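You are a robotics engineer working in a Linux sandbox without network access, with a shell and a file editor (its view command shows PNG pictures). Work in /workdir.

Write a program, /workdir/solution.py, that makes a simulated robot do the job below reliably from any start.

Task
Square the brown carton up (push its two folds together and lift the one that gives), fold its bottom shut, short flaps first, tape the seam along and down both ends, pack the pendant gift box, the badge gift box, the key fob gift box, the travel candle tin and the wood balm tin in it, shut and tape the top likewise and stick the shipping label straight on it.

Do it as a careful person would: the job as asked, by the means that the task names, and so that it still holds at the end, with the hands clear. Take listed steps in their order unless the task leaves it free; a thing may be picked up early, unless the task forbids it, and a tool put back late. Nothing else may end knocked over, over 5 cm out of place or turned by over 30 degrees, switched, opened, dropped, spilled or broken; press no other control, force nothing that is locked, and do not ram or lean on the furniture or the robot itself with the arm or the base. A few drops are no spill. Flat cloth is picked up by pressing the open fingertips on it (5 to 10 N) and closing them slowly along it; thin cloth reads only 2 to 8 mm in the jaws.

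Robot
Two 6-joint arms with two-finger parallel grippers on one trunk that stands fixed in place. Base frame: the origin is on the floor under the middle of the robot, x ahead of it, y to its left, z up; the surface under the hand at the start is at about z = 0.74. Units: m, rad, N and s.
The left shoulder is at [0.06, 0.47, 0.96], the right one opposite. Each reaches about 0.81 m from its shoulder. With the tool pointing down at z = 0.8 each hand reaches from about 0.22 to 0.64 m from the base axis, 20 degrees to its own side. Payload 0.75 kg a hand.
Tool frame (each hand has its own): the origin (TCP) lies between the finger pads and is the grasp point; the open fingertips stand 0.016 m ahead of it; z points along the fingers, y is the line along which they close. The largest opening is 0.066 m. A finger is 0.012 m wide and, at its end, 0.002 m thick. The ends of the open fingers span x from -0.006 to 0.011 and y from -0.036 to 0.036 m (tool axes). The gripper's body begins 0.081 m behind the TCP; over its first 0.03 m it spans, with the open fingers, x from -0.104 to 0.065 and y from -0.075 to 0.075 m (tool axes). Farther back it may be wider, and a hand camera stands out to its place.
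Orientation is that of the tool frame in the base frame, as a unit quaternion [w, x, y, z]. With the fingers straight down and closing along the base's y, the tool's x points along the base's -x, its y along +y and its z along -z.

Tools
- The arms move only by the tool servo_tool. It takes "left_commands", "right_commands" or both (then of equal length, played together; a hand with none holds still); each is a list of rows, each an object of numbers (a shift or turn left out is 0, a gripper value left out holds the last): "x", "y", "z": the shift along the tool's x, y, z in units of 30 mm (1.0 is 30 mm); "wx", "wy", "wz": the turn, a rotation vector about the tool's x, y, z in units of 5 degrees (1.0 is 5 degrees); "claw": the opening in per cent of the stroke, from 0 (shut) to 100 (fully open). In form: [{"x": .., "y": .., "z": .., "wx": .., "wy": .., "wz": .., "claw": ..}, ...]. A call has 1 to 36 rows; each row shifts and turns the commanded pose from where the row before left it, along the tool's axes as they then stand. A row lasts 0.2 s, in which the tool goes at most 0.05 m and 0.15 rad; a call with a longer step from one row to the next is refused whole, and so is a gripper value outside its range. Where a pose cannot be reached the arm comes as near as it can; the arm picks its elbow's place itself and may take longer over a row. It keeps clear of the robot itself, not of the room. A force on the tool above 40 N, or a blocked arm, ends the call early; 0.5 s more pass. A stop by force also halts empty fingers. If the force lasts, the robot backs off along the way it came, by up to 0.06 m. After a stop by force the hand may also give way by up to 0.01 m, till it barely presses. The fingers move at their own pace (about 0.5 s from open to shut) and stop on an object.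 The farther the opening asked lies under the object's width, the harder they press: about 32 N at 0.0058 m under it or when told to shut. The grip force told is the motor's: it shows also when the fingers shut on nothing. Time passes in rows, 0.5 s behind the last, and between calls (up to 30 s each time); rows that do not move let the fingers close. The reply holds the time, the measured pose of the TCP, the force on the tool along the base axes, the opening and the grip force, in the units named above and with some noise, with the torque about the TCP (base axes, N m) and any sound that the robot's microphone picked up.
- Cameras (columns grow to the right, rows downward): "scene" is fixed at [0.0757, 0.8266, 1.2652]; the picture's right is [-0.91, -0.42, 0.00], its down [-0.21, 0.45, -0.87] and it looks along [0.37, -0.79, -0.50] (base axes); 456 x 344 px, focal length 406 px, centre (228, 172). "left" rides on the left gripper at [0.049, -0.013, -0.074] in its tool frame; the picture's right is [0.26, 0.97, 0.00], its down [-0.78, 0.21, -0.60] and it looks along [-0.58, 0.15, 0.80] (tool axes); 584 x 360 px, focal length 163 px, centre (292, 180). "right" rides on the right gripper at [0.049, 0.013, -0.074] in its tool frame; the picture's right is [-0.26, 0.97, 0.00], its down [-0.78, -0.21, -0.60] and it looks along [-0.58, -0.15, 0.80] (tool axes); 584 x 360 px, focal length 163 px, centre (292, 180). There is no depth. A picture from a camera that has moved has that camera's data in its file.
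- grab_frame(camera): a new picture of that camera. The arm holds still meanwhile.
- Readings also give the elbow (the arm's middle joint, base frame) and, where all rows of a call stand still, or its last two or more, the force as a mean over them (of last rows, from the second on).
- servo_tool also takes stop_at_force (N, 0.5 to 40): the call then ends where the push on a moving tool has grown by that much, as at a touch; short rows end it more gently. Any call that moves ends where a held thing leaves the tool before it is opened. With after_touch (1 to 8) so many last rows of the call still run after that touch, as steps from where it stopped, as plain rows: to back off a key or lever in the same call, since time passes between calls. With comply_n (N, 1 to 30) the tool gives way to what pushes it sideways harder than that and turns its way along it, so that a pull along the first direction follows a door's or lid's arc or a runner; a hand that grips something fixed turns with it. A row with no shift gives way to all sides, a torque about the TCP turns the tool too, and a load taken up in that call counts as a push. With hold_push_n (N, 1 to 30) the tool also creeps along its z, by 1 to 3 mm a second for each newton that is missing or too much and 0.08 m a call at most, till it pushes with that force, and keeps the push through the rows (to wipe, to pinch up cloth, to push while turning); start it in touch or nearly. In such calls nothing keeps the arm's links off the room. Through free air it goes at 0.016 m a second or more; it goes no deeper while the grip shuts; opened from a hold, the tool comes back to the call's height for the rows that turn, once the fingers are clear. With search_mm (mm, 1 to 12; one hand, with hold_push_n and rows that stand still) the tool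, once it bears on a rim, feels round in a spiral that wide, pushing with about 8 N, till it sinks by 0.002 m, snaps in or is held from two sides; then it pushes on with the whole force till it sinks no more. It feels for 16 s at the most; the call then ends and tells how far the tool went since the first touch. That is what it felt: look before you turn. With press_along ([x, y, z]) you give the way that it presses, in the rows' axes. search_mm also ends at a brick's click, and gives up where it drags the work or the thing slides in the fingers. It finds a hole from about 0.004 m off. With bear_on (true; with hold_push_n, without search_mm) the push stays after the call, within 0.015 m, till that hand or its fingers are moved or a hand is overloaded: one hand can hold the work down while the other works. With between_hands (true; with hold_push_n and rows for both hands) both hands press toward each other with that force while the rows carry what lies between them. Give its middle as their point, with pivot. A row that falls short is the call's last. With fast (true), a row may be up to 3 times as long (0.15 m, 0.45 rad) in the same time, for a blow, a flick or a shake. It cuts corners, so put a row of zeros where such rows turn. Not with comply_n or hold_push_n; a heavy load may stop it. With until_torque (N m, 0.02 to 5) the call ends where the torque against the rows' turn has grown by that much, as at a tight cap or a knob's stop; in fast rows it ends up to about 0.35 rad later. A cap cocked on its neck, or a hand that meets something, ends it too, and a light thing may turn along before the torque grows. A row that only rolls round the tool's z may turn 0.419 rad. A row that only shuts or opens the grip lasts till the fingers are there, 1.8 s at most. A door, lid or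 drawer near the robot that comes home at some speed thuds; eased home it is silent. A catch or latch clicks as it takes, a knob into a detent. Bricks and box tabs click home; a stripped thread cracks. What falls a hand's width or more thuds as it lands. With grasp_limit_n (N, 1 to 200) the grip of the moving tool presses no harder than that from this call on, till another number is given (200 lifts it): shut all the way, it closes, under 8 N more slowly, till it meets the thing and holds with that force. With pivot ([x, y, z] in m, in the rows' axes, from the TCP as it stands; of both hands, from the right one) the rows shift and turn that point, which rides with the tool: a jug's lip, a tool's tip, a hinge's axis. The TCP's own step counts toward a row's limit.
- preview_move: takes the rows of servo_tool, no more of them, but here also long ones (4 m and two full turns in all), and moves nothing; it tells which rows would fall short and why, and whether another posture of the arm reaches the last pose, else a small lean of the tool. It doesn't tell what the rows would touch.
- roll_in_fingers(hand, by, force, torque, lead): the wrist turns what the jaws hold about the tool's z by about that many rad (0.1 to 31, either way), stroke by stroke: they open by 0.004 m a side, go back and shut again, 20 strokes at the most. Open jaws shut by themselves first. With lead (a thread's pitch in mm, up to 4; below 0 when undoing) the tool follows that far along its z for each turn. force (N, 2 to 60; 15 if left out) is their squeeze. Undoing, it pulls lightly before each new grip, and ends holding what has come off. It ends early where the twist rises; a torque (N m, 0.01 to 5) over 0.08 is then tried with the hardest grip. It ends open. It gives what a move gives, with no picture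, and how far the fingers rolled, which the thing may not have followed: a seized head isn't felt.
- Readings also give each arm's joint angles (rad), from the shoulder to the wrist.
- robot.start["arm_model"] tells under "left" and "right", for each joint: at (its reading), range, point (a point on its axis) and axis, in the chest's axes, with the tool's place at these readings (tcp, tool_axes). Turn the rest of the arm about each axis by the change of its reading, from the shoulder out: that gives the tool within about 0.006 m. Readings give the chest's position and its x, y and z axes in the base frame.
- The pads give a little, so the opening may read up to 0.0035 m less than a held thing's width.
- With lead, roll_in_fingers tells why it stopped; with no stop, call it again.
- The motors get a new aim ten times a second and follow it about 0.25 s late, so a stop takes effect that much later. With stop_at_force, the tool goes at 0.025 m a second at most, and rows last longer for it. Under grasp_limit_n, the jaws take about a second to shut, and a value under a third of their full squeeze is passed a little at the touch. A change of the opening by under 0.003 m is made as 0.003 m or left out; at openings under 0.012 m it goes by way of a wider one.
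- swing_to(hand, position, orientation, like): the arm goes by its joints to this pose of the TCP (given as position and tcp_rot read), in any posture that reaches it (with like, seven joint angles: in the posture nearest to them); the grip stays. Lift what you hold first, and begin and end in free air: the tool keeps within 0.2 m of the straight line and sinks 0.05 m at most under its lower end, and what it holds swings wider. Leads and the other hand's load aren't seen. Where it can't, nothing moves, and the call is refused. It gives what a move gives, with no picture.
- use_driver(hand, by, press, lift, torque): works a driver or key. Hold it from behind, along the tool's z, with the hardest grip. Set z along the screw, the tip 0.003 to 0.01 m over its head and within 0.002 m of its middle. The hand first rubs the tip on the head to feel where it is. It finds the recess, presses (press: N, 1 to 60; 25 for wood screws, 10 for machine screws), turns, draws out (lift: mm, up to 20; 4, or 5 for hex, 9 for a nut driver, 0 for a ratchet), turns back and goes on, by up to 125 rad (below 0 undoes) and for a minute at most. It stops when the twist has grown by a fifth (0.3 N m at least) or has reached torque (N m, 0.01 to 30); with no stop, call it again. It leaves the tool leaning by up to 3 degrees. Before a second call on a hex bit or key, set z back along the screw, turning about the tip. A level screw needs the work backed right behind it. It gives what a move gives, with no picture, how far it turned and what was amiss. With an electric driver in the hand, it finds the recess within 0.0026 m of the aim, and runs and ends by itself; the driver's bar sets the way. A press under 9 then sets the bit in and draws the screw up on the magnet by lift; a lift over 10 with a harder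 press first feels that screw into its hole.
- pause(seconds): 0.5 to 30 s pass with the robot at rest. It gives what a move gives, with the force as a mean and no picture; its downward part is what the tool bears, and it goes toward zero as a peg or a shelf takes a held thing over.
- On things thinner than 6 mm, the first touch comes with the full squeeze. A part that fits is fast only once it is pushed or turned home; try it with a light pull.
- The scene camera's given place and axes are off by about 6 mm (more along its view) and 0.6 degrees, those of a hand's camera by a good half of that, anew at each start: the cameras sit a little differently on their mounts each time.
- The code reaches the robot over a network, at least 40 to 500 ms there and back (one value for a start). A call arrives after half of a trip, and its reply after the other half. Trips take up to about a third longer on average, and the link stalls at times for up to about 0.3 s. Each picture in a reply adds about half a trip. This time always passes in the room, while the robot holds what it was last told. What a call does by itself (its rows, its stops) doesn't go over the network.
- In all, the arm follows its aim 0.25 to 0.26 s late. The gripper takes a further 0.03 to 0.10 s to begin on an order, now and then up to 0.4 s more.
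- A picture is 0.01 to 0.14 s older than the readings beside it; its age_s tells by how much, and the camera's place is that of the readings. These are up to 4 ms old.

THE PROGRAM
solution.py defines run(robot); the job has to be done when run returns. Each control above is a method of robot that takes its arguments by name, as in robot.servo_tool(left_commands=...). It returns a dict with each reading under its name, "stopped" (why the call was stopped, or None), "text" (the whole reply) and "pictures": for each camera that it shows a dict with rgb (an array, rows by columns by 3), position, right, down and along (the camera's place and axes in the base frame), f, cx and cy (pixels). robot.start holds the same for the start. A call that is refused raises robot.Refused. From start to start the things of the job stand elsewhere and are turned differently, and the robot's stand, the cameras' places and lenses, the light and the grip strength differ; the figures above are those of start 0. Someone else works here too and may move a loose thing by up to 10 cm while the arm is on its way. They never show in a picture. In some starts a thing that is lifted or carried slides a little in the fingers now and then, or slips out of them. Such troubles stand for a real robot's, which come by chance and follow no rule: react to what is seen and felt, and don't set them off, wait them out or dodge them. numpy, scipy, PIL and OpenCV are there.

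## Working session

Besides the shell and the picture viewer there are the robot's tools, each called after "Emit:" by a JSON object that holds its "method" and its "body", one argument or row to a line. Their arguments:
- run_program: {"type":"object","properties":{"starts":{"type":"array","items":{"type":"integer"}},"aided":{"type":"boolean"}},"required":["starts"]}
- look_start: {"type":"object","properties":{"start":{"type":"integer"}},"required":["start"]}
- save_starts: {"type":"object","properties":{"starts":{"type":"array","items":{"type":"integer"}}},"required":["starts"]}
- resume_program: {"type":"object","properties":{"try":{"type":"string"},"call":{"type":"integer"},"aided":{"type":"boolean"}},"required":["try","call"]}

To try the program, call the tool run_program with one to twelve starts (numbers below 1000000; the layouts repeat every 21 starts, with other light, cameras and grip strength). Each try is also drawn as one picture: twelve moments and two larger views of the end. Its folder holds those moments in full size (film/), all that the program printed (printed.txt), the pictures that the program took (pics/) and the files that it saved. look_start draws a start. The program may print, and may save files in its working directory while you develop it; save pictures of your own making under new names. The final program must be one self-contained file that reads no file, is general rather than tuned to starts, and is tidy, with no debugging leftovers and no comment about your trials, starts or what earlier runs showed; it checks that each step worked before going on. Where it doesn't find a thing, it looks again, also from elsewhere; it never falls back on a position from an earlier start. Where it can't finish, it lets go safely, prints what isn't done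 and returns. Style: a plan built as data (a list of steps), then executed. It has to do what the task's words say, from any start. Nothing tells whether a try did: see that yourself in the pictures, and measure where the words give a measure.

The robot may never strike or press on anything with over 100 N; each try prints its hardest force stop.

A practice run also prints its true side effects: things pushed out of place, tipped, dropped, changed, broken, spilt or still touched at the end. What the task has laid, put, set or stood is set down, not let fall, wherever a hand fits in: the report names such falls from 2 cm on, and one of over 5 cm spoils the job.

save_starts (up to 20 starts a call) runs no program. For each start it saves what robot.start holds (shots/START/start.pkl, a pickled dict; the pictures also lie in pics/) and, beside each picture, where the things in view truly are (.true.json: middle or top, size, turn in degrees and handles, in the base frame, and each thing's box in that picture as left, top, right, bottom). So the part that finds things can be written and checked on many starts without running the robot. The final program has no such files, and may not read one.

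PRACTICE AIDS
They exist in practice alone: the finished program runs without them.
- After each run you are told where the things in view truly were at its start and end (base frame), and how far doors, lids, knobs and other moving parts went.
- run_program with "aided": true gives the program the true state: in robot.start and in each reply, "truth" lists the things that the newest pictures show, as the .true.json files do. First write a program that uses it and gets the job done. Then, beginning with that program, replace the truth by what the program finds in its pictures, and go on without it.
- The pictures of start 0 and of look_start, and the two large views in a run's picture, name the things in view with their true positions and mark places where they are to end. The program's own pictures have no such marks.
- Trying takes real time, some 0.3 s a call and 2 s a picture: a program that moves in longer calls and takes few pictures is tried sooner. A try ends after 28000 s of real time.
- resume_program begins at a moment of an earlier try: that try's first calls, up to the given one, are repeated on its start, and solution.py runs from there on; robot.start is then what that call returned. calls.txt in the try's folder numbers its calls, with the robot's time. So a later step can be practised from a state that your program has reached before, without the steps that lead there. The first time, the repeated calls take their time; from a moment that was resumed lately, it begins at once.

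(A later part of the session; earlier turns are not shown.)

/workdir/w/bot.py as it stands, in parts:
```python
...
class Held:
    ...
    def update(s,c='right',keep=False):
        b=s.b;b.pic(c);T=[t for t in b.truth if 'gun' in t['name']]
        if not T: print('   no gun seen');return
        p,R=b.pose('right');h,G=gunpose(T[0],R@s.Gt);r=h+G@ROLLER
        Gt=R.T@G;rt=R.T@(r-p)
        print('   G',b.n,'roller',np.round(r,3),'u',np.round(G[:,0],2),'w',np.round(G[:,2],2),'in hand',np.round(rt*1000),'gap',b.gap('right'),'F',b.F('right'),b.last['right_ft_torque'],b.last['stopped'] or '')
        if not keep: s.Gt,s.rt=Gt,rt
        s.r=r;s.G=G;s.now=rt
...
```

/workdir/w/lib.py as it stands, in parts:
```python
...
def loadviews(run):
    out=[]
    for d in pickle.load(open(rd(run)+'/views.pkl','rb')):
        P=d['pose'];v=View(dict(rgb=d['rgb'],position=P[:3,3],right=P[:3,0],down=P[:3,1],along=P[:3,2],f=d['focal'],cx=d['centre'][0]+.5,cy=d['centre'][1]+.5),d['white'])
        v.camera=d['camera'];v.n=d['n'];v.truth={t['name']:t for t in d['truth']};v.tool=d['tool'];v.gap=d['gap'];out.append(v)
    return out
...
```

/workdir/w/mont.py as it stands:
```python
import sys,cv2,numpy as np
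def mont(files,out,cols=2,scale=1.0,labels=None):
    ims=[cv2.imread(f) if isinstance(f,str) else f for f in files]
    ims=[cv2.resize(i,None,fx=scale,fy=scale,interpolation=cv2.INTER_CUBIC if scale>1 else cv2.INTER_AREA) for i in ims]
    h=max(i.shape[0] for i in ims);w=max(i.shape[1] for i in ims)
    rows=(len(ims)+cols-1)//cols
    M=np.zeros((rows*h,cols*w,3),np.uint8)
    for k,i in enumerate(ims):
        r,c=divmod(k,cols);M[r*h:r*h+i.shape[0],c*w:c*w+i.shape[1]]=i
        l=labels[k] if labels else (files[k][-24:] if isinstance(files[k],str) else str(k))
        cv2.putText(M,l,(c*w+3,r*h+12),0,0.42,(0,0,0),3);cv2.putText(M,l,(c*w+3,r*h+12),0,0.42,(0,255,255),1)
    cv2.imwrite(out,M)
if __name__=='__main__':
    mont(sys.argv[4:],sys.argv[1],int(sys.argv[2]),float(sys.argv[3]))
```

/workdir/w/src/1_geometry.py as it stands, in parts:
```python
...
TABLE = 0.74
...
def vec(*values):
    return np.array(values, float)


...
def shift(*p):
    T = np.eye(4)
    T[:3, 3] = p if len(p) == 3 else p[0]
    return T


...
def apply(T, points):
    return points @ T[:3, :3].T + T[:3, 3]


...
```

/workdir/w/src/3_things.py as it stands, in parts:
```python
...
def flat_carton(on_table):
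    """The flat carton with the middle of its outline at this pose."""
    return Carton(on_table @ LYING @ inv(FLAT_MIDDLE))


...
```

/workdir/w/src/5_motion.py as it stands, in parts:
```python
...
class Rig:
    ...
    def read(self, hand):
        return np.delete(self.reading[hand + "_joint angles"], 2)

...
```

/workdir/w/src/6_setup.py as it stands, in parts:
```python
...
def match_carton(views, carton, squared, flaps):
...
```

Emit:
{"method": "run_program", "body": {
  "starts": [1,3,11,12],
  "aided": true
}}

```text
start 1: the program ran to its end; ended at 372 s after 284 calls; force stops 0; side effects: none; picture: runs/097_start1/film.png
truly, at the start (base frame, m): brown carton middle [0.396, 0.104, 0.742], turned -77.0 degrees; pendant gift box middle [0.313, 0.293, 0.753], turned -87.0 degrees; brown carton inside top [0.353, 0.094, 0.818], turned -77.0 degrees; badge gift box middle [0.294, 0.399, 0.756], turned -114.0 degrees; key fob gift box middle [0.428, 0.289, 0.751], turned -84.0 degrees; travel candle tin middle [0.387, 0.386, 0.759], turned -90.0 degrees; wood balm tin middle [0.414, -0.441, 0.752], turned -93.0 degrees; shipping label middle [0.516, 0.389, 0.815], turned -98.0 degrees; label feeder middle [0.542, 0.386, 0.777], turned -98.0 degrees; brown carton back bottom flap middle [0.345, -0.062, 0.751], turned to 0.0 degrees (shut 90.0, open 0.0); brown carton front bottom flap middle [0.31, 0.084, 0.742], turned to 0.0 degrees (shut 90.0, open 0.0); brown carton left bottom flap middle [0.306, 0.119, 0.748], turned to 0.0 degrees (shut 90.0, open 0.0); brown carton back wall middle [0.431, -0.041, 0.751], turned to 178.0 degrees (shut 90.0, open 0.0); brown carton left wall middle [0.388, 0.139, 0.748], turned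 to 2.0 degrees (shut 90.0, open 0.0); brown carton left top flap middle [0.471, 0.158, 0.748], turned to 0.0 degrees (shut 90.0, open 0.0); brown carton back top flap middle [0.518, -0.021, 0.751], turned to 0.0 degrees (shut 90.0, open 0.0)
truly, at the end (base frame, m): brown carton middle [0.399, 0.072, 0.742], turned -85.0 degrees; pendant gift box middle [0.313, 0.293, 0.753], turned -87.0 degrees; brown carton inside top [0.354, 0.068, 0.818], turned -85.0 degrees; badge gift box middle [0.294, 0.399, 0.756], turned -114.0 degrees; key fob gift box middle [0.429, 0.29, 0.751], turned -84.0 degrees; travel candle tin middle [0.387, 0.386, 0.759], turned -90.0 degrees; wood balm tin middle [0.414, -0.441, 0.752], turned -93.0 degrees; shipping label middle [0.516, 0.389, 0.815], turned -98.0 degrees; brown carton back wall middle [0.412, -0.077, 0.751], turned to 178.0 degrees (shut 90.0, open 0.0); brown carton left wall middle [0.396, 0.107, 0.748], turned to 2.0 degrees (shut 90.0, open 0.0); brown carton left top flap middle [0.48, 0.115, 0.748], turned to 0.0 degrees (shut 90.0, open 0.0); brown carton back bottom flap middle [0.323, -0.085, 0.751], turned to 0.0 degrees (shut 90.0, open 0.0); red tape gun middle [0.449, -0.283, 0.769], turned 5.0 degrees; brown carton back top flap middle [0.5, -0.069, 0.751], turned to 0.0 degrees (shut 90.0, open 0.0); brown carton left bottom flap middle [0.311, 0.1, 0.748], turned to 0.0 degrees (shut 90.0, open 0.0); brown carton front top flap middle [0.487, 0.08, 0.742], turned to 0.0 degrees (shut 90.0, open 0.0)
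truly, parts that move: brown carton back bottom flap turns from 90 (shut) to 0 (open) degrees: 0 at the start, 0 to 0 on the way, 0 at the end; brown carton front bottom flap turns from 90 (shut) to 0 (open) degrees: 0 at the start, 0 to 0.2 on the way, 0.2 at the end; brown carton left bottom flap turns from 90 (shut) to 0 (open) degrees: 0 at the start, 0 to 0 on the way, 0 at the end; brown carton back wall turns from 90 (shut) to 0 (open) degrees: 178 at the start, 174.8 to 178 on the way, 178 at the end; brown carton left wall turns from 90 (shut) to 0 (open) degrees: 2 at the start, 2 to 5.2 on the way, 2 at the end; brown carton left top flap turns from 90 (shut) to 0 (open) degrees: 0 at the start, 0 to 0 on the way, 0 at the end; brown carton back top flap turns from 90 (shut) to 0 (open) degrees: 0 at the start, 0 to 0 on the way, 0 at the end; brown carton front top flap turns from 90 (shut) to 0 (open) degrees: 0 at the start, 0 to 0 on the way, 0 at the end
 [0]
h3.0 c0 z0 -0.2 zl -0.7 at 4.2 6.5 OPEN17
h5.0 c0 z0 -0.5 zl 0.8 at 6.8 8.2 OPEN13
h6.5 c0 z0 -0.3 zl 1.9 at 8.8 10.3 OPEN17
h8.0 c0 z0 -0.4 zl 2.7 at 9.9 11.8 slip9
h9.5 c0 z0 -0.5 zl -1.3 at 9.3 13.7 slip9
h3.0 c6 z0 -0.3 zl 1.0 at 2.4 4.2 
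h5.0 c6 z0 -0.3 zl 0.5 at 4.5 6.6 OPEN17
h6.5 c6 z0 -0.3 zl 1.4 at 8.2 10.2 OPEN17
h8.0 c6 z0 0.6 zl 0.9 at 7.3 10.0 slip9
h9.5 c6 z0 -0.0 zl 0.7 at 10.8 13.3 slip9

start 3: the program ran to its end; ended at 378 s after 269 calls; force stops 1, the hardest at 42 N; side effects: none; picture: runs/097_start3/film.png
truly, at the start (base frame, m): brown carton middle [0.391, 0.121, 0.742], turned -74.0 degrees; pendant gift box middle [0.346, 0.309, 0.753], turned -72.0 degrees; brown carton inside top [0.349, 0.109, 0.818], turned -74.0 degrees; badge gift box middle [0.292, 0.403, 0.756], turned -103.0 degrees; key fob gift box middle [0.441, 0.336, 0.751], turned -98.0 degrees; travel candle tin middle [0.418, 0.423, 0.759], turned -100.0 degrees; wood balm tin middle [0.551, -0.4, 0.752], turned -93.0 degrees; shipping label middle [0.555, 0.34, 0.815], turned -60.0 degrees; brown carton back bottom flap middle [0.348, -0.047, 0.751], turned to 0.0 degrees (shut 90.0, open 0.0); brown carton front bottom flap middle [0.306, 0.097, 0.742], turned to 0.0 degrees (shut 90.0, open 0.0); brown carton left bottom flap middle [0.3, 0.131, 0.748], turned to 0.0 degrees (shut 90.0, open 0.0); brown carton back wall middle [0.433, -0.023, 0.751], turned to 178.0 degrees (shut 90.0, open 0.0); label feeder middle [0.577, 0.353, 0.777], turned -60.0 degrees; brown carton left wall middle [0.382, 0.155, 0.748], turned to 2.0 degrees (shut 90.0, open 0.0); brown carton left top flap middle [0.463, 0.179, 0.748], turned to 0.0 degrees (shut 90.0, open 0.0); brown carton front top flap middle [0.477, 0.146, 0.742], turned to 0.0 degrees (shut 90.0, open 0.0)
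truly, at the end (base frame, m): brown carton middle [0.403, 0.075, 0.742], turned -85.0 degrees; pendant gift box middle [0.346, 0.309, 0.753], turned -72.0 degrees; brown carton inside top [0.359, 0.071, 0.818], turned -85.0 degrees; badge gift box middle [0.292, 0.403, 0.756], turned -103.0 degrees; key fob gift box middle [0.441, 0.336, 0.751], turned -98.0 degrees; travel candle tin middle [0.418, 0.423, 0.759], turned -100.0 degrees; wood balm tin middle [0.551, -0.4, 0.752], turned -93.0 degrees; shipping label middle [0.555, 0.34, 0.815], turned -60.0 degrees; brown carton back wall middle [0.416, -0.075, 0.751], turned to 178.0 degrees (shut 90.0, open 0.0); brown carton left wall middle [0.4, 0.11, 0.748], turned to 2.0 degrees (shut 90.0, open 0.0); brown carton back bottom flap middle [0.327, -0.082, 0.751], turned to 0.0 degrees (shut 90.0, open 0.0); brown carton left top flap middle [0.485, 0.117, 0.748], turned to 0.0 degrees (shut 90.0, open 0.0); red tape gun middle [0.449, -0.283, 0.769], turned 5.0 degrees; brown carton back top flap middle [0.504, -0.067, 0.751], turned to 0.0 degrees (shut 90.0, open 0.0); brown carton left bottom flap middle [0.316, 0.103, 0.748], turned to 0.0 degrees (shut 90.0, open 0.0); brown carton front top flap middle [0.492, 0.082, 0.742], turned to 0.0 degrees (shut 90.0, open 0.0)
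truly, parts that move: brown carton back bottom flap turns from 90 (shut) to 0 (open) degrees: 0 at the start, 0 to 0 on the way, 0 at the end; brown carton front bottom flap turns from 90 (shut) to 0 (open) degrees: 0 at the start, 0 to 0.2 on the way, 0.2 at the end; brown carton left bottom flap turns from 90 (shut) to 0 (open) degrees: 0 at the start, 0 to 0 on the way, 0 at the end; brown carton back wall turns from 90 (shut) to 0 (open) degrees: 178 at the start, 175.4 to 178 on the way, 178 at the end; brown carton left wall turns from 90 (shut) to 0 (open) degrees: 2 at the start, 2 to 4.6 on the way, 2 at the end; brown carton left top flap turns from 90 (shut) to 0 (open) degrees: 0 at the start, 0 to 0 on the way, 0 at the end; brown carton front top flap turns from 90 (shut) to 0 (open) degrees: 0 at the start, 0 to 0 on the way, 0 at the end; brown carton back top flap turns from 90 (shut) to 0 (open) degrees: 0 at the start, 0 to 0 on the way, 0 at the end
 [0]
h3.0 c0 z0 0.4 zl -1.8 at 5.0 7.4 OPEN13
h5.0 c0 z0 -0.1 zl -1.3 at 5.8 8.2 OPEN13
h6.5 c0 z0 0.0 zl -1.8 at 7.3 9.0 OPEN13
h8.0 c0 z0 0.1 zl -1.9 at 7.4 9.4 OPEN17
h9.5 c0 z0 -0.0 zl -1.7 at 9.9 12.6 slip9
h3.0 c6 z0 -0.8 zl -0.2 at 4.0 6.4 
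h5.0 c6 z0 -0.1 zl -0.2 at 6.3 7.0 OPEN13
h6.5 c6 z0 -0.2 zl 0.1 at 7.1 9.1     # 212 STOP row 2 (left hand): the force on the tool passed its limit at 42 N (the rea
slip9
h8.0 c6 z0 0.0 zl 0.1 at 9.2 11.5 slip9
h9.5 c6 z0 -0.1 zl 0.1 at 9.3 10.6 slip9

start 11: the program ran to its end; ended at 320 s after 275 calls; force stops 0; side effects: none; picture: runs/097_start11/film.png
truly, at the start (base frame, m): brown carton middle [0.425, 0.105, 0.742], turned -90.0 degrees; pendant gift box middle [0.31, 0.295, 0.753], turned -86.0 degrees; brown carton inside top [0.38, 0.105, 0.818], turned -90.0 degrees; badge gift box middle [0.315, 0.39, 0.756], turned -96.0 degrees; key fob gift box middle [0.395, 0.3, 0.751], turned -93.0 degrees; travel candle tin middle [0.405, 0.4, 0.759], turned -90.0 degrees; wood balm tin middle [0.435, -0.39, 0.752], turned -90.0 degrees; shipping label middle [0.54, 0.34, 0.815], turned -90.0 degrees; brown carton back bottom flap middle [0.336, -0.045, 0.751], turned to 0.0 degrees (shut 90.0, open 0.0); brown carton back wall middle [0.425, -0.045, 0.751], turned to 178.0 degrees (shut 90.0, open 0.0); brown carton front bottom flap middle [0.336, 0.105, 0.742], turned to 0.0 degrees (shut 90.0, open 0.0); brown carton back top flap middle [0.514, -0.045, 0.751], turned to 0.0 degrees (shut 90.0, open 0.0); brown carton left bottom flap middle [0.34, 0.14, 0.748], turned to 0.0 degrees (shut 90.0, open 0.0); label feeder middle [0.566, 0.34, 0.777], turned -90.0 degrees; brown carton left wall middle [0.425, 0.14, 0.748], turned to 2.0 degrees (shut 90.0, open 0.0); brown carton front top flap middle [0.514, 0.105, 0.742], turned to 0.0 degrees (shut 90.0, open 0.0)
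truly, at the end (base frame, m): brown carton middle [0.406, 0.074, 0.742], turned -87.0 degrees; pendant gift box middle [0.31, 0.295, 0.753], turned -86.0 degrees; brown carton inside top [0.362, 0.072, 0.818], turned -87.0 degrees; badge gift box middle [0.315, 0.39, 0.756], turned -96.0 degrees; key fob gift box middle [0.395, 0.3, 0.751], turned -93.0 degrees; travel candle tin middle [0.405, 0.4, 0.759], turned -90.0 degrees; wood balm tin middle [0.435, -0.39, 0.752], turned -90.0 degrees; shipping label middle [0.54, 0.34, 0.815], turned -90.0 degrees; brown carton back wall middle [0.414, -0.076, 0.751], turned to 178.0 degrees (shut 90.0, open 0.0); brown carton left wall middle [0.405, 0.109, 0.748], turned to 2.0 degrees (shut 90.0, open 0.0); brown carton back bottom flap middle [0.325, -0.08, 0.751], turned to 0.0 degrees (shut 90.0, open 0.0); red tape gun middle [0.449, -0.283, 0.769], turned 5.0 degrees; brown carton left top flap middle [0.49, 0.113, 0.748], turned to 0.0 degrees (shut 90.0, open 0.0); brown carton back top flap middle [0.502, -0.072, 0.751], turned to 0.0 degrees (shut 90.0, open 0.0); brown carton left bottom flap middle [0.32, 0.105, 0.748], turned to 0.0 degrees (shut 90.0, open 0.0); brown carton front top flap middle [0.495, 0.078, 0.742], turned to 0.0 degrees (shut 90.0, open 0.0)
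truly, parts that move: brown carton back bottom flap turns from 90 (shut) to 0 (open) degrees: 0 at the start, 0 to 0 on the way, 0 at the end; brown carton back wall turns from 90 (shut) to 0 (open) degrees: 178 at the start, 175.3 to 178 on the way, 178 at the end; brown carton front bottom flap turns from 90 (shut) to 0 (open) degrees: 0 at the start, 0 to 0.4 on the way, 0.3 at the end; brown carton back top flap turns from 90 (shut) to 0 (open) degrees: 0 at the start, 0 to 0 on the way, 0 at the end; brown carton left bottom flap turns from 90 (shut) to 0 (open) degrees: 0 at the start, 0 to 0 on the way, 0 at the end; brown carton left wall turns from 90 (shut) to 0 (open) degrees: 2 at the start, 2 to 4.7 on the way, 2 at the end; brown carton front top flap turns from 90 (shut) to 0 (open) degrees: 0 at the start, 0 to 0 on the way, 0 at the end; brown carton left top flap turns from 90 (shut) to 0 (open) degrees: 0 at the start, 0 to 0 on the way, 0 at the end
 [0]
h3.0 c0 z0 -0.5 zl -2.9 at 2.6 5.5 OPEN17
h5.0 c0 z0 -0.3 zl -2.9 at 4.8 8.0 OPEN13
h6.5 c0 z0 -0.7 zl -2.7 at 8.5 11.9 slip9
h8.0 c0 z0 -0.2 zl -1.9 at 8.5 9.7 OPEN17
h9.5 c0 z0 -0.9 zl -3.0 at 12.0 14.8 slip9
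h3.0 c6 z0 -0.3 zl -1.7 at 3.9 6.0 OPEN21
h5.0 c6 z0 -0.5 zl -1.3 at 5.0 6.9 OPEN13
h6.5 c6 z0 -0.7 zl -1.2 at 7.6 9.2 OPEN17
h8.0 c6 z0 -0.9 zl -1.4 at 9.6 10.9 slip9
h9.5 c6 z0 -0.5 zl -1.8 at 10.7 13.7 slip9

start 12: the program ran to its end; ended at 367 s after 307 calls; force stops 10, the hardest at 44 N; side effects: none; picture: runs/097_start12/film.png
truly, at the start (base frame, m): brown carton middle [0.425, 0.105, 0.742], turned -90.0 degrees; pendant gift box middle [0.31, 0.295, 0.753], turned -86.0 degrees; brown carton inside top [0.38, 0.105, 0.818], turned -90.0 degrees; badge gift box middle [0.315, 0.39, 0.756], turned -96.0 degrees; key fob gift box middle [0.395, 0.3, 0.751], turned -93.0 degrees; travel candle tin middle [0.405, 0.4, 0.759], turned -90.0 degrees; wood balm tin middle [0.435, -0.39, 0.752], turned -90.0 degrees; shipping label middle [0.54, 0.34, 0.815], turned -90.0 degrees; brown carton back bottom flap middle [0.336, -0.045, 0.751], turned to 0.0 degrees (shut 90.0, open 0.0); brown carton back wall middle [0.425, -0.045, 0.751], turned to 178.0 degrees (shut 90.0, open 0.0); brown carton front bottom flap middle [0.336, 0.105, 0.742], turned to 0.0 degrees (shut 90.0, open 0.0); brown carton back top flap middle [0.514, -0.045, 0.751], turned to 0.0 degrees (shut 90.0, open 0.0); brown carton left bottom flap middle [0.34, 0.14, 0.748], turned to 0.0 degrees (shut 90.0, open 0.0); label feeder middle [0.566, 0.34, 0.777], turned -90.0 degrees; brown carton left wall middle [0.425, 0.14, 0.748], turned to 2.0 degrees (shut 90.0, open 0.0); brown carton front top flap middle [0.514, 0.105, 0.742], turned to 0.0 degrees (shut 90.0, open 0.0)
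truly, at the end (base frame, m): brown carton middle [0.405, 0.08, 0.742], turned -86.0 degrees; pendant gift box middle [0.31, 0.295, 0.753], turned -86.0 degrees; brown carton inside top [0.361, 0.077, 0.818], turned -86.0 degrees; badge gift box middle [0.315, 0.39, 0.756], turned -96.0 degrees; key fob gift box middle [0.395, 0.298, 0.751], turned -93.0 degrees; travel candle tin middle [0.405, 0.4, 0.759], turned -90.0 degrees; wood balm tin middle [0.435, -0.39, 0.752], turned -90.0 degrees; shipping label middle [0.54, 0.34, 0.815], turned -90.0 degrees; brown carton back wall middle [0.415, -0.07, 0.751], turned to 178.0 degrees (shut 90.0, open 0.0); brown carton left wall middle [0.403, 0.115, 0.748], turned to 2.0 degrees (shut 90.0, open 0.0); brown carton back bottom flap middle [0.326, -0.075, 0.751], turned to 0.0 degrees (shut 90.0, open 0.0); brown carton left top flap middle [0.488, 0.12, 0.748], turned to 0.0 degrees (shut 90.0, open 0.0); brown carton back top flap middle [0.503, -0.064, 0.751], turned to 0.0 degrees (shut 90.0, open 0.0); red tape gun middle [0.449, -0.283, 0.769], turned 5.0 degrees; brown carton left bottom flap middle [0.318, 0.11, 0.748], turned to 0.0 degrees (shut 90.0, open 0.0); brown carton front top flap middle [0.494, 0.086, 0.742], turned to 0.0 degrees (shut 90.0, open 0.0)
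truly, parts that move: brown carton back bottom flap turns from 90 (shut) to 0 (open) degrees: 0 at the start, 0 to 0 on the way, 0 at the end; brown carton back wall turns from 90 (shut) to 0 (open) degrees: 178 at the start, 175.5 to 178 on the way, 178 at the end; brown carton front bottom flap turns from 90 (shut) to 0 (open) degrees: 0 at the start, 0 to 0.1 on the way, 0.1 at the end; brown carton back top flap turns from 90 (shut) to 0 (open) degrees: 0 at the start, 0 to 0 on the way, 0 at the end; brown carton left bottom flap turns from 90 (shut) to 0 (open) degrees: 0 at the start, 0 to 0 on the way, 0 at the end; brown carton left wall turns from 90 (shut) to 0 (open) degrees: 2 at the start, 2 to 4.5 on the way, 2 at the end; brown carton front top flap turns from 90 (shut) to 0 (open) degrees: 0 at the start, 0 to 0 on the way, 0 at the end; brown carton left top flap turns from 90 (shut) to 0 (open) degrees: 0 at the start, 0 to 0 on the way, 0 at the end
 [0]
h3.0 c0 z0 -1.3 zl -0.4 at 2.2 4.2 
h5.0 c0 z0 -1.5 zl -0.2 at 5.2 6.3 OPEN13
h6.5 c0 z0 -1.8 zl -0.1 at 8.1 10.5 slip9
h8.0 c0 z0 -1.4 zl 0.1 at 8.3 9.4 OPEN17
h9.5 c0 z0 -1.2 zl 0.0 at 10.6 12.5 slip9    # 180 STOP row 1 (left hand): the force on the tool passed its limit at 40 N (the rea

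h3.0 c6 z0 -1.6 zl 1.5 at 3.9 4.9     # 208 STOP row 1 (left hand): the force on the tool passed its limit at 43 N (the rea

h5.0 c6 z0 -1.8 zl 1.5 at 4.3 7.8 OPEN13    # 232 STOP row 1 (left hand): the force on the tool passed its limit at 42 N (the rea

h6.5 c6 z0 -1.3 zl 1.3 at 8.0 9.0 OPEN13    # 256 STOP row 1 (left hand): the force on the tool passed its limit at 40 N (the rea
    # 259 STOP row 1 (left hand): the force on the tool passed its limit at 41 N (the rea
    # 262 STOP row 1 (left hand): the force on the tool passed its limit at 40 N (the rea
    # 265 STOP row 1 (left hand): the force on the tool passed its limit at 40 N (the rea

h8.0 c6 z0 -2.0 zl 1.4 at 8.0 9.0 OPEN13    # 294 STOP row 3 (left hand): the force on the tool passed its limit at 40 N (the rea
    # 298 STOP row 1 (left hand): the force on the tool passed its limit at 44 N (the rea
    # 301 STOP row 1 (left hand): the force on the tool passed its limit at 41 N (the rea

h9.5 c6 z0 -1.4 zl 1.0 at 9.5 12.2 slip9
```

```bash
cd /workdir; python3 - <<'E'
exec(open('/workdir/w/lib.py').read())
for run,lo,hi in (('097_start1',50,140),('097_start12',45,120),('096_start1',95,127),('096_start3',50,100)):
    V=loadviews(run);o=[]
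    for i in range(len(V)-2):
        vs=V[i:i+3]
        if [v.camera for v in vs]==['left','right','scene'] and lo<vs[0].n<hi and vs[2].n==vs[0].n+2:
            T={};[T.update(v.truth) for v in vs];c=T['brown carton'];w=T['brown carton left wall']['now']
            g=flat_carton(shift(.41,.02,TABLE))
            for sq in (0,3):
                sh,f=match_carton(vs,g,sq,(0,0));e=(apply(f.pose,vec(0,-.076,0))-c['centre'])*1e3
                o.append('%d w%.0f sq%d: %.2f %.1f e%.0f,%.0f'%(vs[0].n,w,sq,sh,f.squared,e[0],e[1]))
    print(run);print('\n'.join(' | '.join(o[k:k+2]) for k in range(0,len(o),2)))
E
```

```text
097_start1
53 w2 sq0: 1.00 2.0 e3,-0 | 53 w2 sq3: 1.00 2.1 e3,-0
74 w2 sq0: 1.00 2.0 e4,-0 | 74 w2 sq3: 1.00 2.1 e4,-0
93 w2 sq0: 1.01 2.0 e4,-1 | 93 w2 sq3: 1.01 2.0 e4,-1
113 w2 sq0: 1.00 2.0 e4,-0 | 113 w2 sq3: 1.00 2.1 e4,-0
130 w2 sq0: 0.99 2.0 e4,-1 | 130 w2 sq3: 0.99 2.1 e3,-1
138 w2 sq0: 0.99 2.0 e4,-1 | 138 w2 sq3: 1.00 2.1 e4,-1
097_start12
51 w2 sq0: 1.01 2.0 e-1,-5 | 51 w2 sq3: 1.01 2.1 e-1,-5
76 w2 sq0: 1.02 2.0 e-0,-5 | 76 w2 sq3: 1.01 2.0 e-0,-5
97 w2 sq0: 1.01 2.0 e0,-5 | 97 w2 sq3: 1.02 2.0 e0,-5
113 w2 sq0: 1.00 2.0 e-0,-5 | 113 w2 sq3: 1.00 2.0 e-0,-5
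096_start1
107 w9 sq0: 0.63 2.0 e4,0 | 107 w9 sq3: 0.93 8.9 e4,-0
124 w9 sq0: 0.63 2.0 e4,0 | 124 w9 sq3: 0.91 8.9 e4,-0Traceback (most recent call last):
  File "<stdin>", line 7, in <module>
KeyError: 'brown carton'
```

```bash
cd /workdir; ls w/src; wc -l w/src/*; cat w/src/6_setup*
```

```text
1_geometry.py
2_vision.py
3_things.py
4_calibration.py
5_motion.py
6_setup.py
7_carton.py
8_taping.py
8a_packing.py
8b_label.py
9_plan.py
  177 w/src/1_geometry.py
  227 w/src/2_vision.py
  139 w/src/3_things.py
   50 w/src/4_calibration.py
  218 w/src/5_motion.py
  227 w/src/6_setup.py
  161 w/src/7_carton.py
  239 w/src/8_taping.py
  102 w/src/8a_packing.py
  120 w/src/8b_label.py
   76 w/src/9_plan.py
 1736 total

# ---------------------------------------------------------------- setting the carton up

REST = (0.18, -0.26, 2.05, 0.0, 1.35, 0.18)
SURVEY = [(0.64, 0.0, 2.15, 0.9, 0.55, -0.2), (0.99, 0.45, 1.38, -0.3, 1.1, -2.0), (0.4, 0.5, 1.44, 0.75, 1.45, -0.4),
          (0.46, 0.6, 1.3, 0.84, 1.16, 1.65), (1.15, 0.5, 1.26, -0.37, 1.12, 1.2), (0.9, 0.45, 1.45, 0.05, 0.6, 1.2)]
LOOKOUTS = [REST, (0.3, 0.15, 1.4, 0.0, 1.5, 0.3), (0.7, 0.1, 1.5, 0.0, 1.45, -0.6), (-0.3, 0.0, 1.7, 0.0, 1.4, 0.6)]
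FLAT_PLACE = shift(0.405, 0.02, TABLE)


class Job:
    """What is known about the work so far."""

    def __init__(self, robot):
        self.rig = Rig(robot)
        self.carton = None
        self.places = {}
        self.gun_home = self.gun_in_tool = None
        self.put_back = {}


def both(goal_of):
    return {hand: goal_of(SIDE[hand]) for hand in HANDS}


def leaning(side, tilt):
    """The tool pointing down, with its wrist leant out to this side."""
    return turn(X, -side * tilt) @ DOWN


def tilted(way, azimuth, tilt):
    """The attitude nearest to `way` whose wrist is leant from upright toward this azimuth."""
    z = -vec(sin(tilt) * cos(azimuth), sin(tilt) * sin(azimuth), cos(tilt))
    axis = np.cross(way[:3, 2], z)
    return spin(axis / max(norm(axis), 1e-9) * np.arctan2(norm(axis), way[:3, 2] @ z)) @ attitude(way)


def homeward(hand, pose, tilt):
    return tilted(pose, heading(SHOULDER[hand] - place(pose)), tilt)


def survey(job):
    rig = job.rig
    for hand in reversed(HANDS):
        rig.swing(hand, vec(*REST))
    for attempt in range(3):
        views = [rig.look("scene")]
        for hand in HANDS:
            for q in SURVEY:
                rig.travel({hand: q}, claw=100)
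                views.append(rig.look(hand))
            rig.travel({hand: REST})
        try:
            calibration, job.carton = calibrate(views)
            rig.adopt(calibration)
            return search(job, THINGS)
        except Trouble:
            if attempt == 2:
                raise


def watch(job, y=None):
    """Bring both hands to where their cameras see the carton from above and from both sides."""
    y = place(job.carton.pose)[1] if y is None else y
    job.rig.travel(both(lambda s: tip(vec(0.35, 0.6 * y + s * 0.21, 1.03), leaning(s, 20))), claw=100)


def match_carton(views, carton, squared, flaps):
    up = carton.upper_end()

    def guess(x):
        angles = {(up, wall): carton.flaps.get((up, wall), 0) + x[4 + wall] for wall in range(4)}
        return Carton(slide(carton.pose, x), carton.squared + x[3], {**carton.flaps, **angles})

    spread = np.r_[0.03, 0.03, 8, squared, flaps, flaps] + 1e-6
    result = fit([Sighting(v, CARTON, lambda x, v=v: v.local(guess(x).corners())) for v in views], spread)
    return result.share * (result.hits > 60), guess(result.x)


def track(job, cameras=HANDS + ("scene",), guesses=None, squared=0, flaps=(0, 0)):
    """Bring the carton's place on the table up to date; returns the pictures that were taken for it.

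    `squared` and `flaps` tell how unsure the angles of its walls and of its upper long and short flaps are.
    """
    views, guesses = [job.rig.look(camera) for camera in cameras], guesses or [job.carton]
    best = (0, None)
    for (x, y), guess in product(sorted(product(np.linspace(-0.1, 0.1, 5), repeat=2), key=norm)[:21], guesses):
        found = match_carton(views, replace(guess, pose=shift(x, y, 0) @ guess.pose), squared, flaps)
        best = max(best, found, key=lambda pair: pair[0])
        if best[0] > 0.75 and guess is guesses[-1]:
            break
    print(' m%.2f' % best[0], end='')
    if best[0] < 0.58:
        raise Trouble("the carton does not look as it should")
    job.carton = best[1]
    return views


def search(job, things, hands=HANDS):
    """Look from one place after another, till it is known where each of these things lies."""
    rig = job.rig
    for lookout, hand in product(LOOKOUTS, hands):
        missing = [thing for thing in things if job.places.get(thing.name) is None]
        if missing:
            rig.travel({hand: lookout}, claw=100)
            view = rig.look(hand)
            rig.travel({hand: REST})
            job.places.update({thing.name: thing.find(view) for thing in missing})
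    for thing in things:
        if job.places[thing.name] is None:
            raise Trouble(f"the {thing.name} is not to be found")


def locate(job, thing, hands=HANDS):
    search(job, [thing], hands)
    return job.places[thing.name]


def approach(job, hand, thing, above):
    """Bring the hand to above(pose) of a thing that may have been moved; returns its pose."""
    for _ in range(6):
        pose = locate(job, thing, [hand])
        job.rig.travel({hand: above(pose)}, claw=100)
        found = job.places[thing.name] = thing.find(job.rig.look(hand), pose)
        if found is not None and apart(found, pose)[0] < 0.012:
            return found
    raise Trouble(f"the {thing.name} is not where it is expected")


def refind_flat(job):
    views = [job.rig.look(camera) for camera in HANDS + ("scene",)]
    for pose in (job.carton.pose @ FLAT_MIDDLE @ inv(LYING), spot(views, [FLAT], 0, FLAT_YAWS)):
        result = fit_world(views, [FLAT], lambda x: slide(pose, x), (0.03, 0.03, 8))
        if result.share > 0.75 and result.hits > 100:
            job.carton = flat_carton(slide(pose, result.x))
            return slide(pose, result.x)
    raise Trouble("the flat carton is lost from sight")


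def drag(job, start, end, reach, height, force):
    """Press a fingertip of each hand on the carton, and drag it from one level frame to another."""
    rig = job.rig

    def fingers(frame, lift, force=0):
        tips = {hand: frame @ shift(0, SIDE[hand] * reach, height + lift) @ DOWN for hand in HANDS}
        return {hand: tip(place(pose), homeward(hand, pose, 28), -Z * force) for hand, pose in tips.items()}

    rig.travel(fingers(start, 0.05), claw=0)
    rig.move(fingers(start, 0.015), fingers(start, 0), fingers(start, 0, force), step=0.008)
    rig.move(*[fingers(blend(start, end, t), 0, force) for t in np.linspace(0.1, 1, 10)], step=0.01, swivel=0.04)
    rig.move(fingers(end, 0), fingers(end, 0.04), step=0.015)
    job.carton = replace(job.carton, pose=end @ inv(start) @ job.carton.pose)


def straighten(job):
    """Bring the flat carton to the middle of the free room."""
    for _ in range(4):
        job.rig.travel(both(lambda s: tip(vec(0.38, 0.03 + s * 0.15, 0.93), leaning(s, 20))), claw=0)
        on_table = refind_flat(job)
        distance, angle = apart(on_table, FLAT_PLACE)
        if distance < 0.012 and angle < 0.05:
            return
        drag(job, on_table, FLAT_PLACE, 0.11, 0.009, 5)
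    raise Trouble("the flat carton does not follow the fingers")


PAD = vec(TIP[0], -FINGER, TIP[2])
# The walls' angle, the squeeze, the left and the right tool's tilt, how far the carton has been
# taken to the right, how far it is tipped up on the left, and how hard the left hand presses down.
OPENING = [(2, 6, 32, 20, 0, 0, 8), (3, 12, 32, 20, 0, 0, 8), (5, 18, 32, 20, 0, 0, 8), (11, 16, 32, 20, 0, 0, 8),
           (20, 10, 32, 20, 0, 0, 8), (30, 6, 32, 20, 0, 0, 8), (40, 4, 32, 20, 0, 0, 6)]
RAISING = [(50, 3, 32, 22, 0, 0, 3), (56, 3, 32, 24, 0, 0, 0), (60, 3, 32, 25, 0, 2, 0), (64, 3, 32, 26, 0.05, 2, 0),
           (68, 3, 36, 28, 0.11, 2, 0)]
CREASING = [(80, 3, 44, 35, 0.11, 4, 0), (92, 3, 50, 42, 0.11, 10, 0), (105, 3, 56, 48, 0.11, 16, 0),
            (120, 3, 62, 54, 0.11, 21, 0), (137, 4, 68, 58, 0.11, 25, 0)]
EASING = [(120, 3, 62, 54, 0.11, 21, 0), (105, 2, 56, 48, 0.11, 14, 0), (95, 1, 48, 42, 0.11, 6, 0),
          (88, 0, 44, 38, 0.11, 1, 0)]


def at_folds(flat, bite, angle, squeeze, left_tilt, right_tilt, drift, tipped, press, play=0, lift=0):
    """The stage with the left fingertips at the left fold, and a right fingertip `bite` up the right fold."""
    frame = flat.pose @ shift(-LENGTH / 2, -WIDTH / 2 - 0.003, 0) @ inv(LYING)
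    T = shift(0, -drift, lift) @ turn(X, tipped)
    left = apply(T, vec(0, LENGTH + 0.001 + play, 0))
    right = apply(T, vec(0, -WIDTH * cos(angle) - play, WIDTH * sin(angle) + bite))
    inward = unit(left - right)
    return {"left": tip(left, leaning(1, left_tilt), -squeeze * inward - Z * press).moved(frame),
            "right": tip(right, leaning(-1, right_tilt), squeeze * inward, PAD).moved(frame)}


def open_walls(job):
    """Push the folds together and lift the right one; returns the stages to go on with.

    The walls give only if the push meets the folds near their creases, so several heights are tried.
    """
    rig = job.rig
    for bite in (0.0015, 0.003, 0):
        straighten(job)
        hands = partial(at_folds, job.carton, bite)
        flat = partial(hands, 2, 0, 32, 20, 0, 0)
        rig.travel(flat(0, 0.012, 0.1), claw={"left": 6, "right": 100})
        rig.move(flat(0, 0.012, 0.012))
        rig.settle(*HANDS)
        rig.move(flat(0, 0.006), flat(4), step=0.004)
        rig.move(*[hands(*stage) for stage in OPENING], step=0.007)
        print('span %.0f' % ((rig.miss("left") - rig.miss("right"))[1] * 1e3), end='')
        if abs(rig.miss("left")[1] - rig.miss("right")[1]) < 0.01:
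            return hands
        rig.move(*[hands(angle, 3, 32, 20, 0, 0, 4) for angle in (30, 20, 10, 2)], flat(0, 0.012), flat(0, 0.012, 0.1), step=0.008)
    raise Trouble("the walls do not open")


def square_up(job):
    """Push the walls well past square, since they spring back, and let them return gently."""
    rig, hands = job.rig, open_walls(job)
    for stages in (RAISING, CREASING, EASING):
        rig.move(*[hands(*stage) for stage in stages], step=0.007, swivel=0.05)
    rig.nudge(left=vec(0, 0.012, 0.03), step=0.004)
    rig.nudge(left=vec(0, 0.08, 0.1))
    rig.nudge(right=vec(0, 0.025, 0), step=0.004)
    rig.nudge(right=vec(0, -0.01, 0.015), step=0.003)
    rig.nudge(right=vec(0, -0.04, 0.07))
    pose = shift(-0.06 * Y) @ job.carton.pose
    watch(job, place(pose)[1])
    track(job, guesses=[Carton(pose, angle) for angle in (86, 70, 50)], squared=8)
    if job.carton.squared < 65:
        raise Trouble("the walls have sprung back")
```

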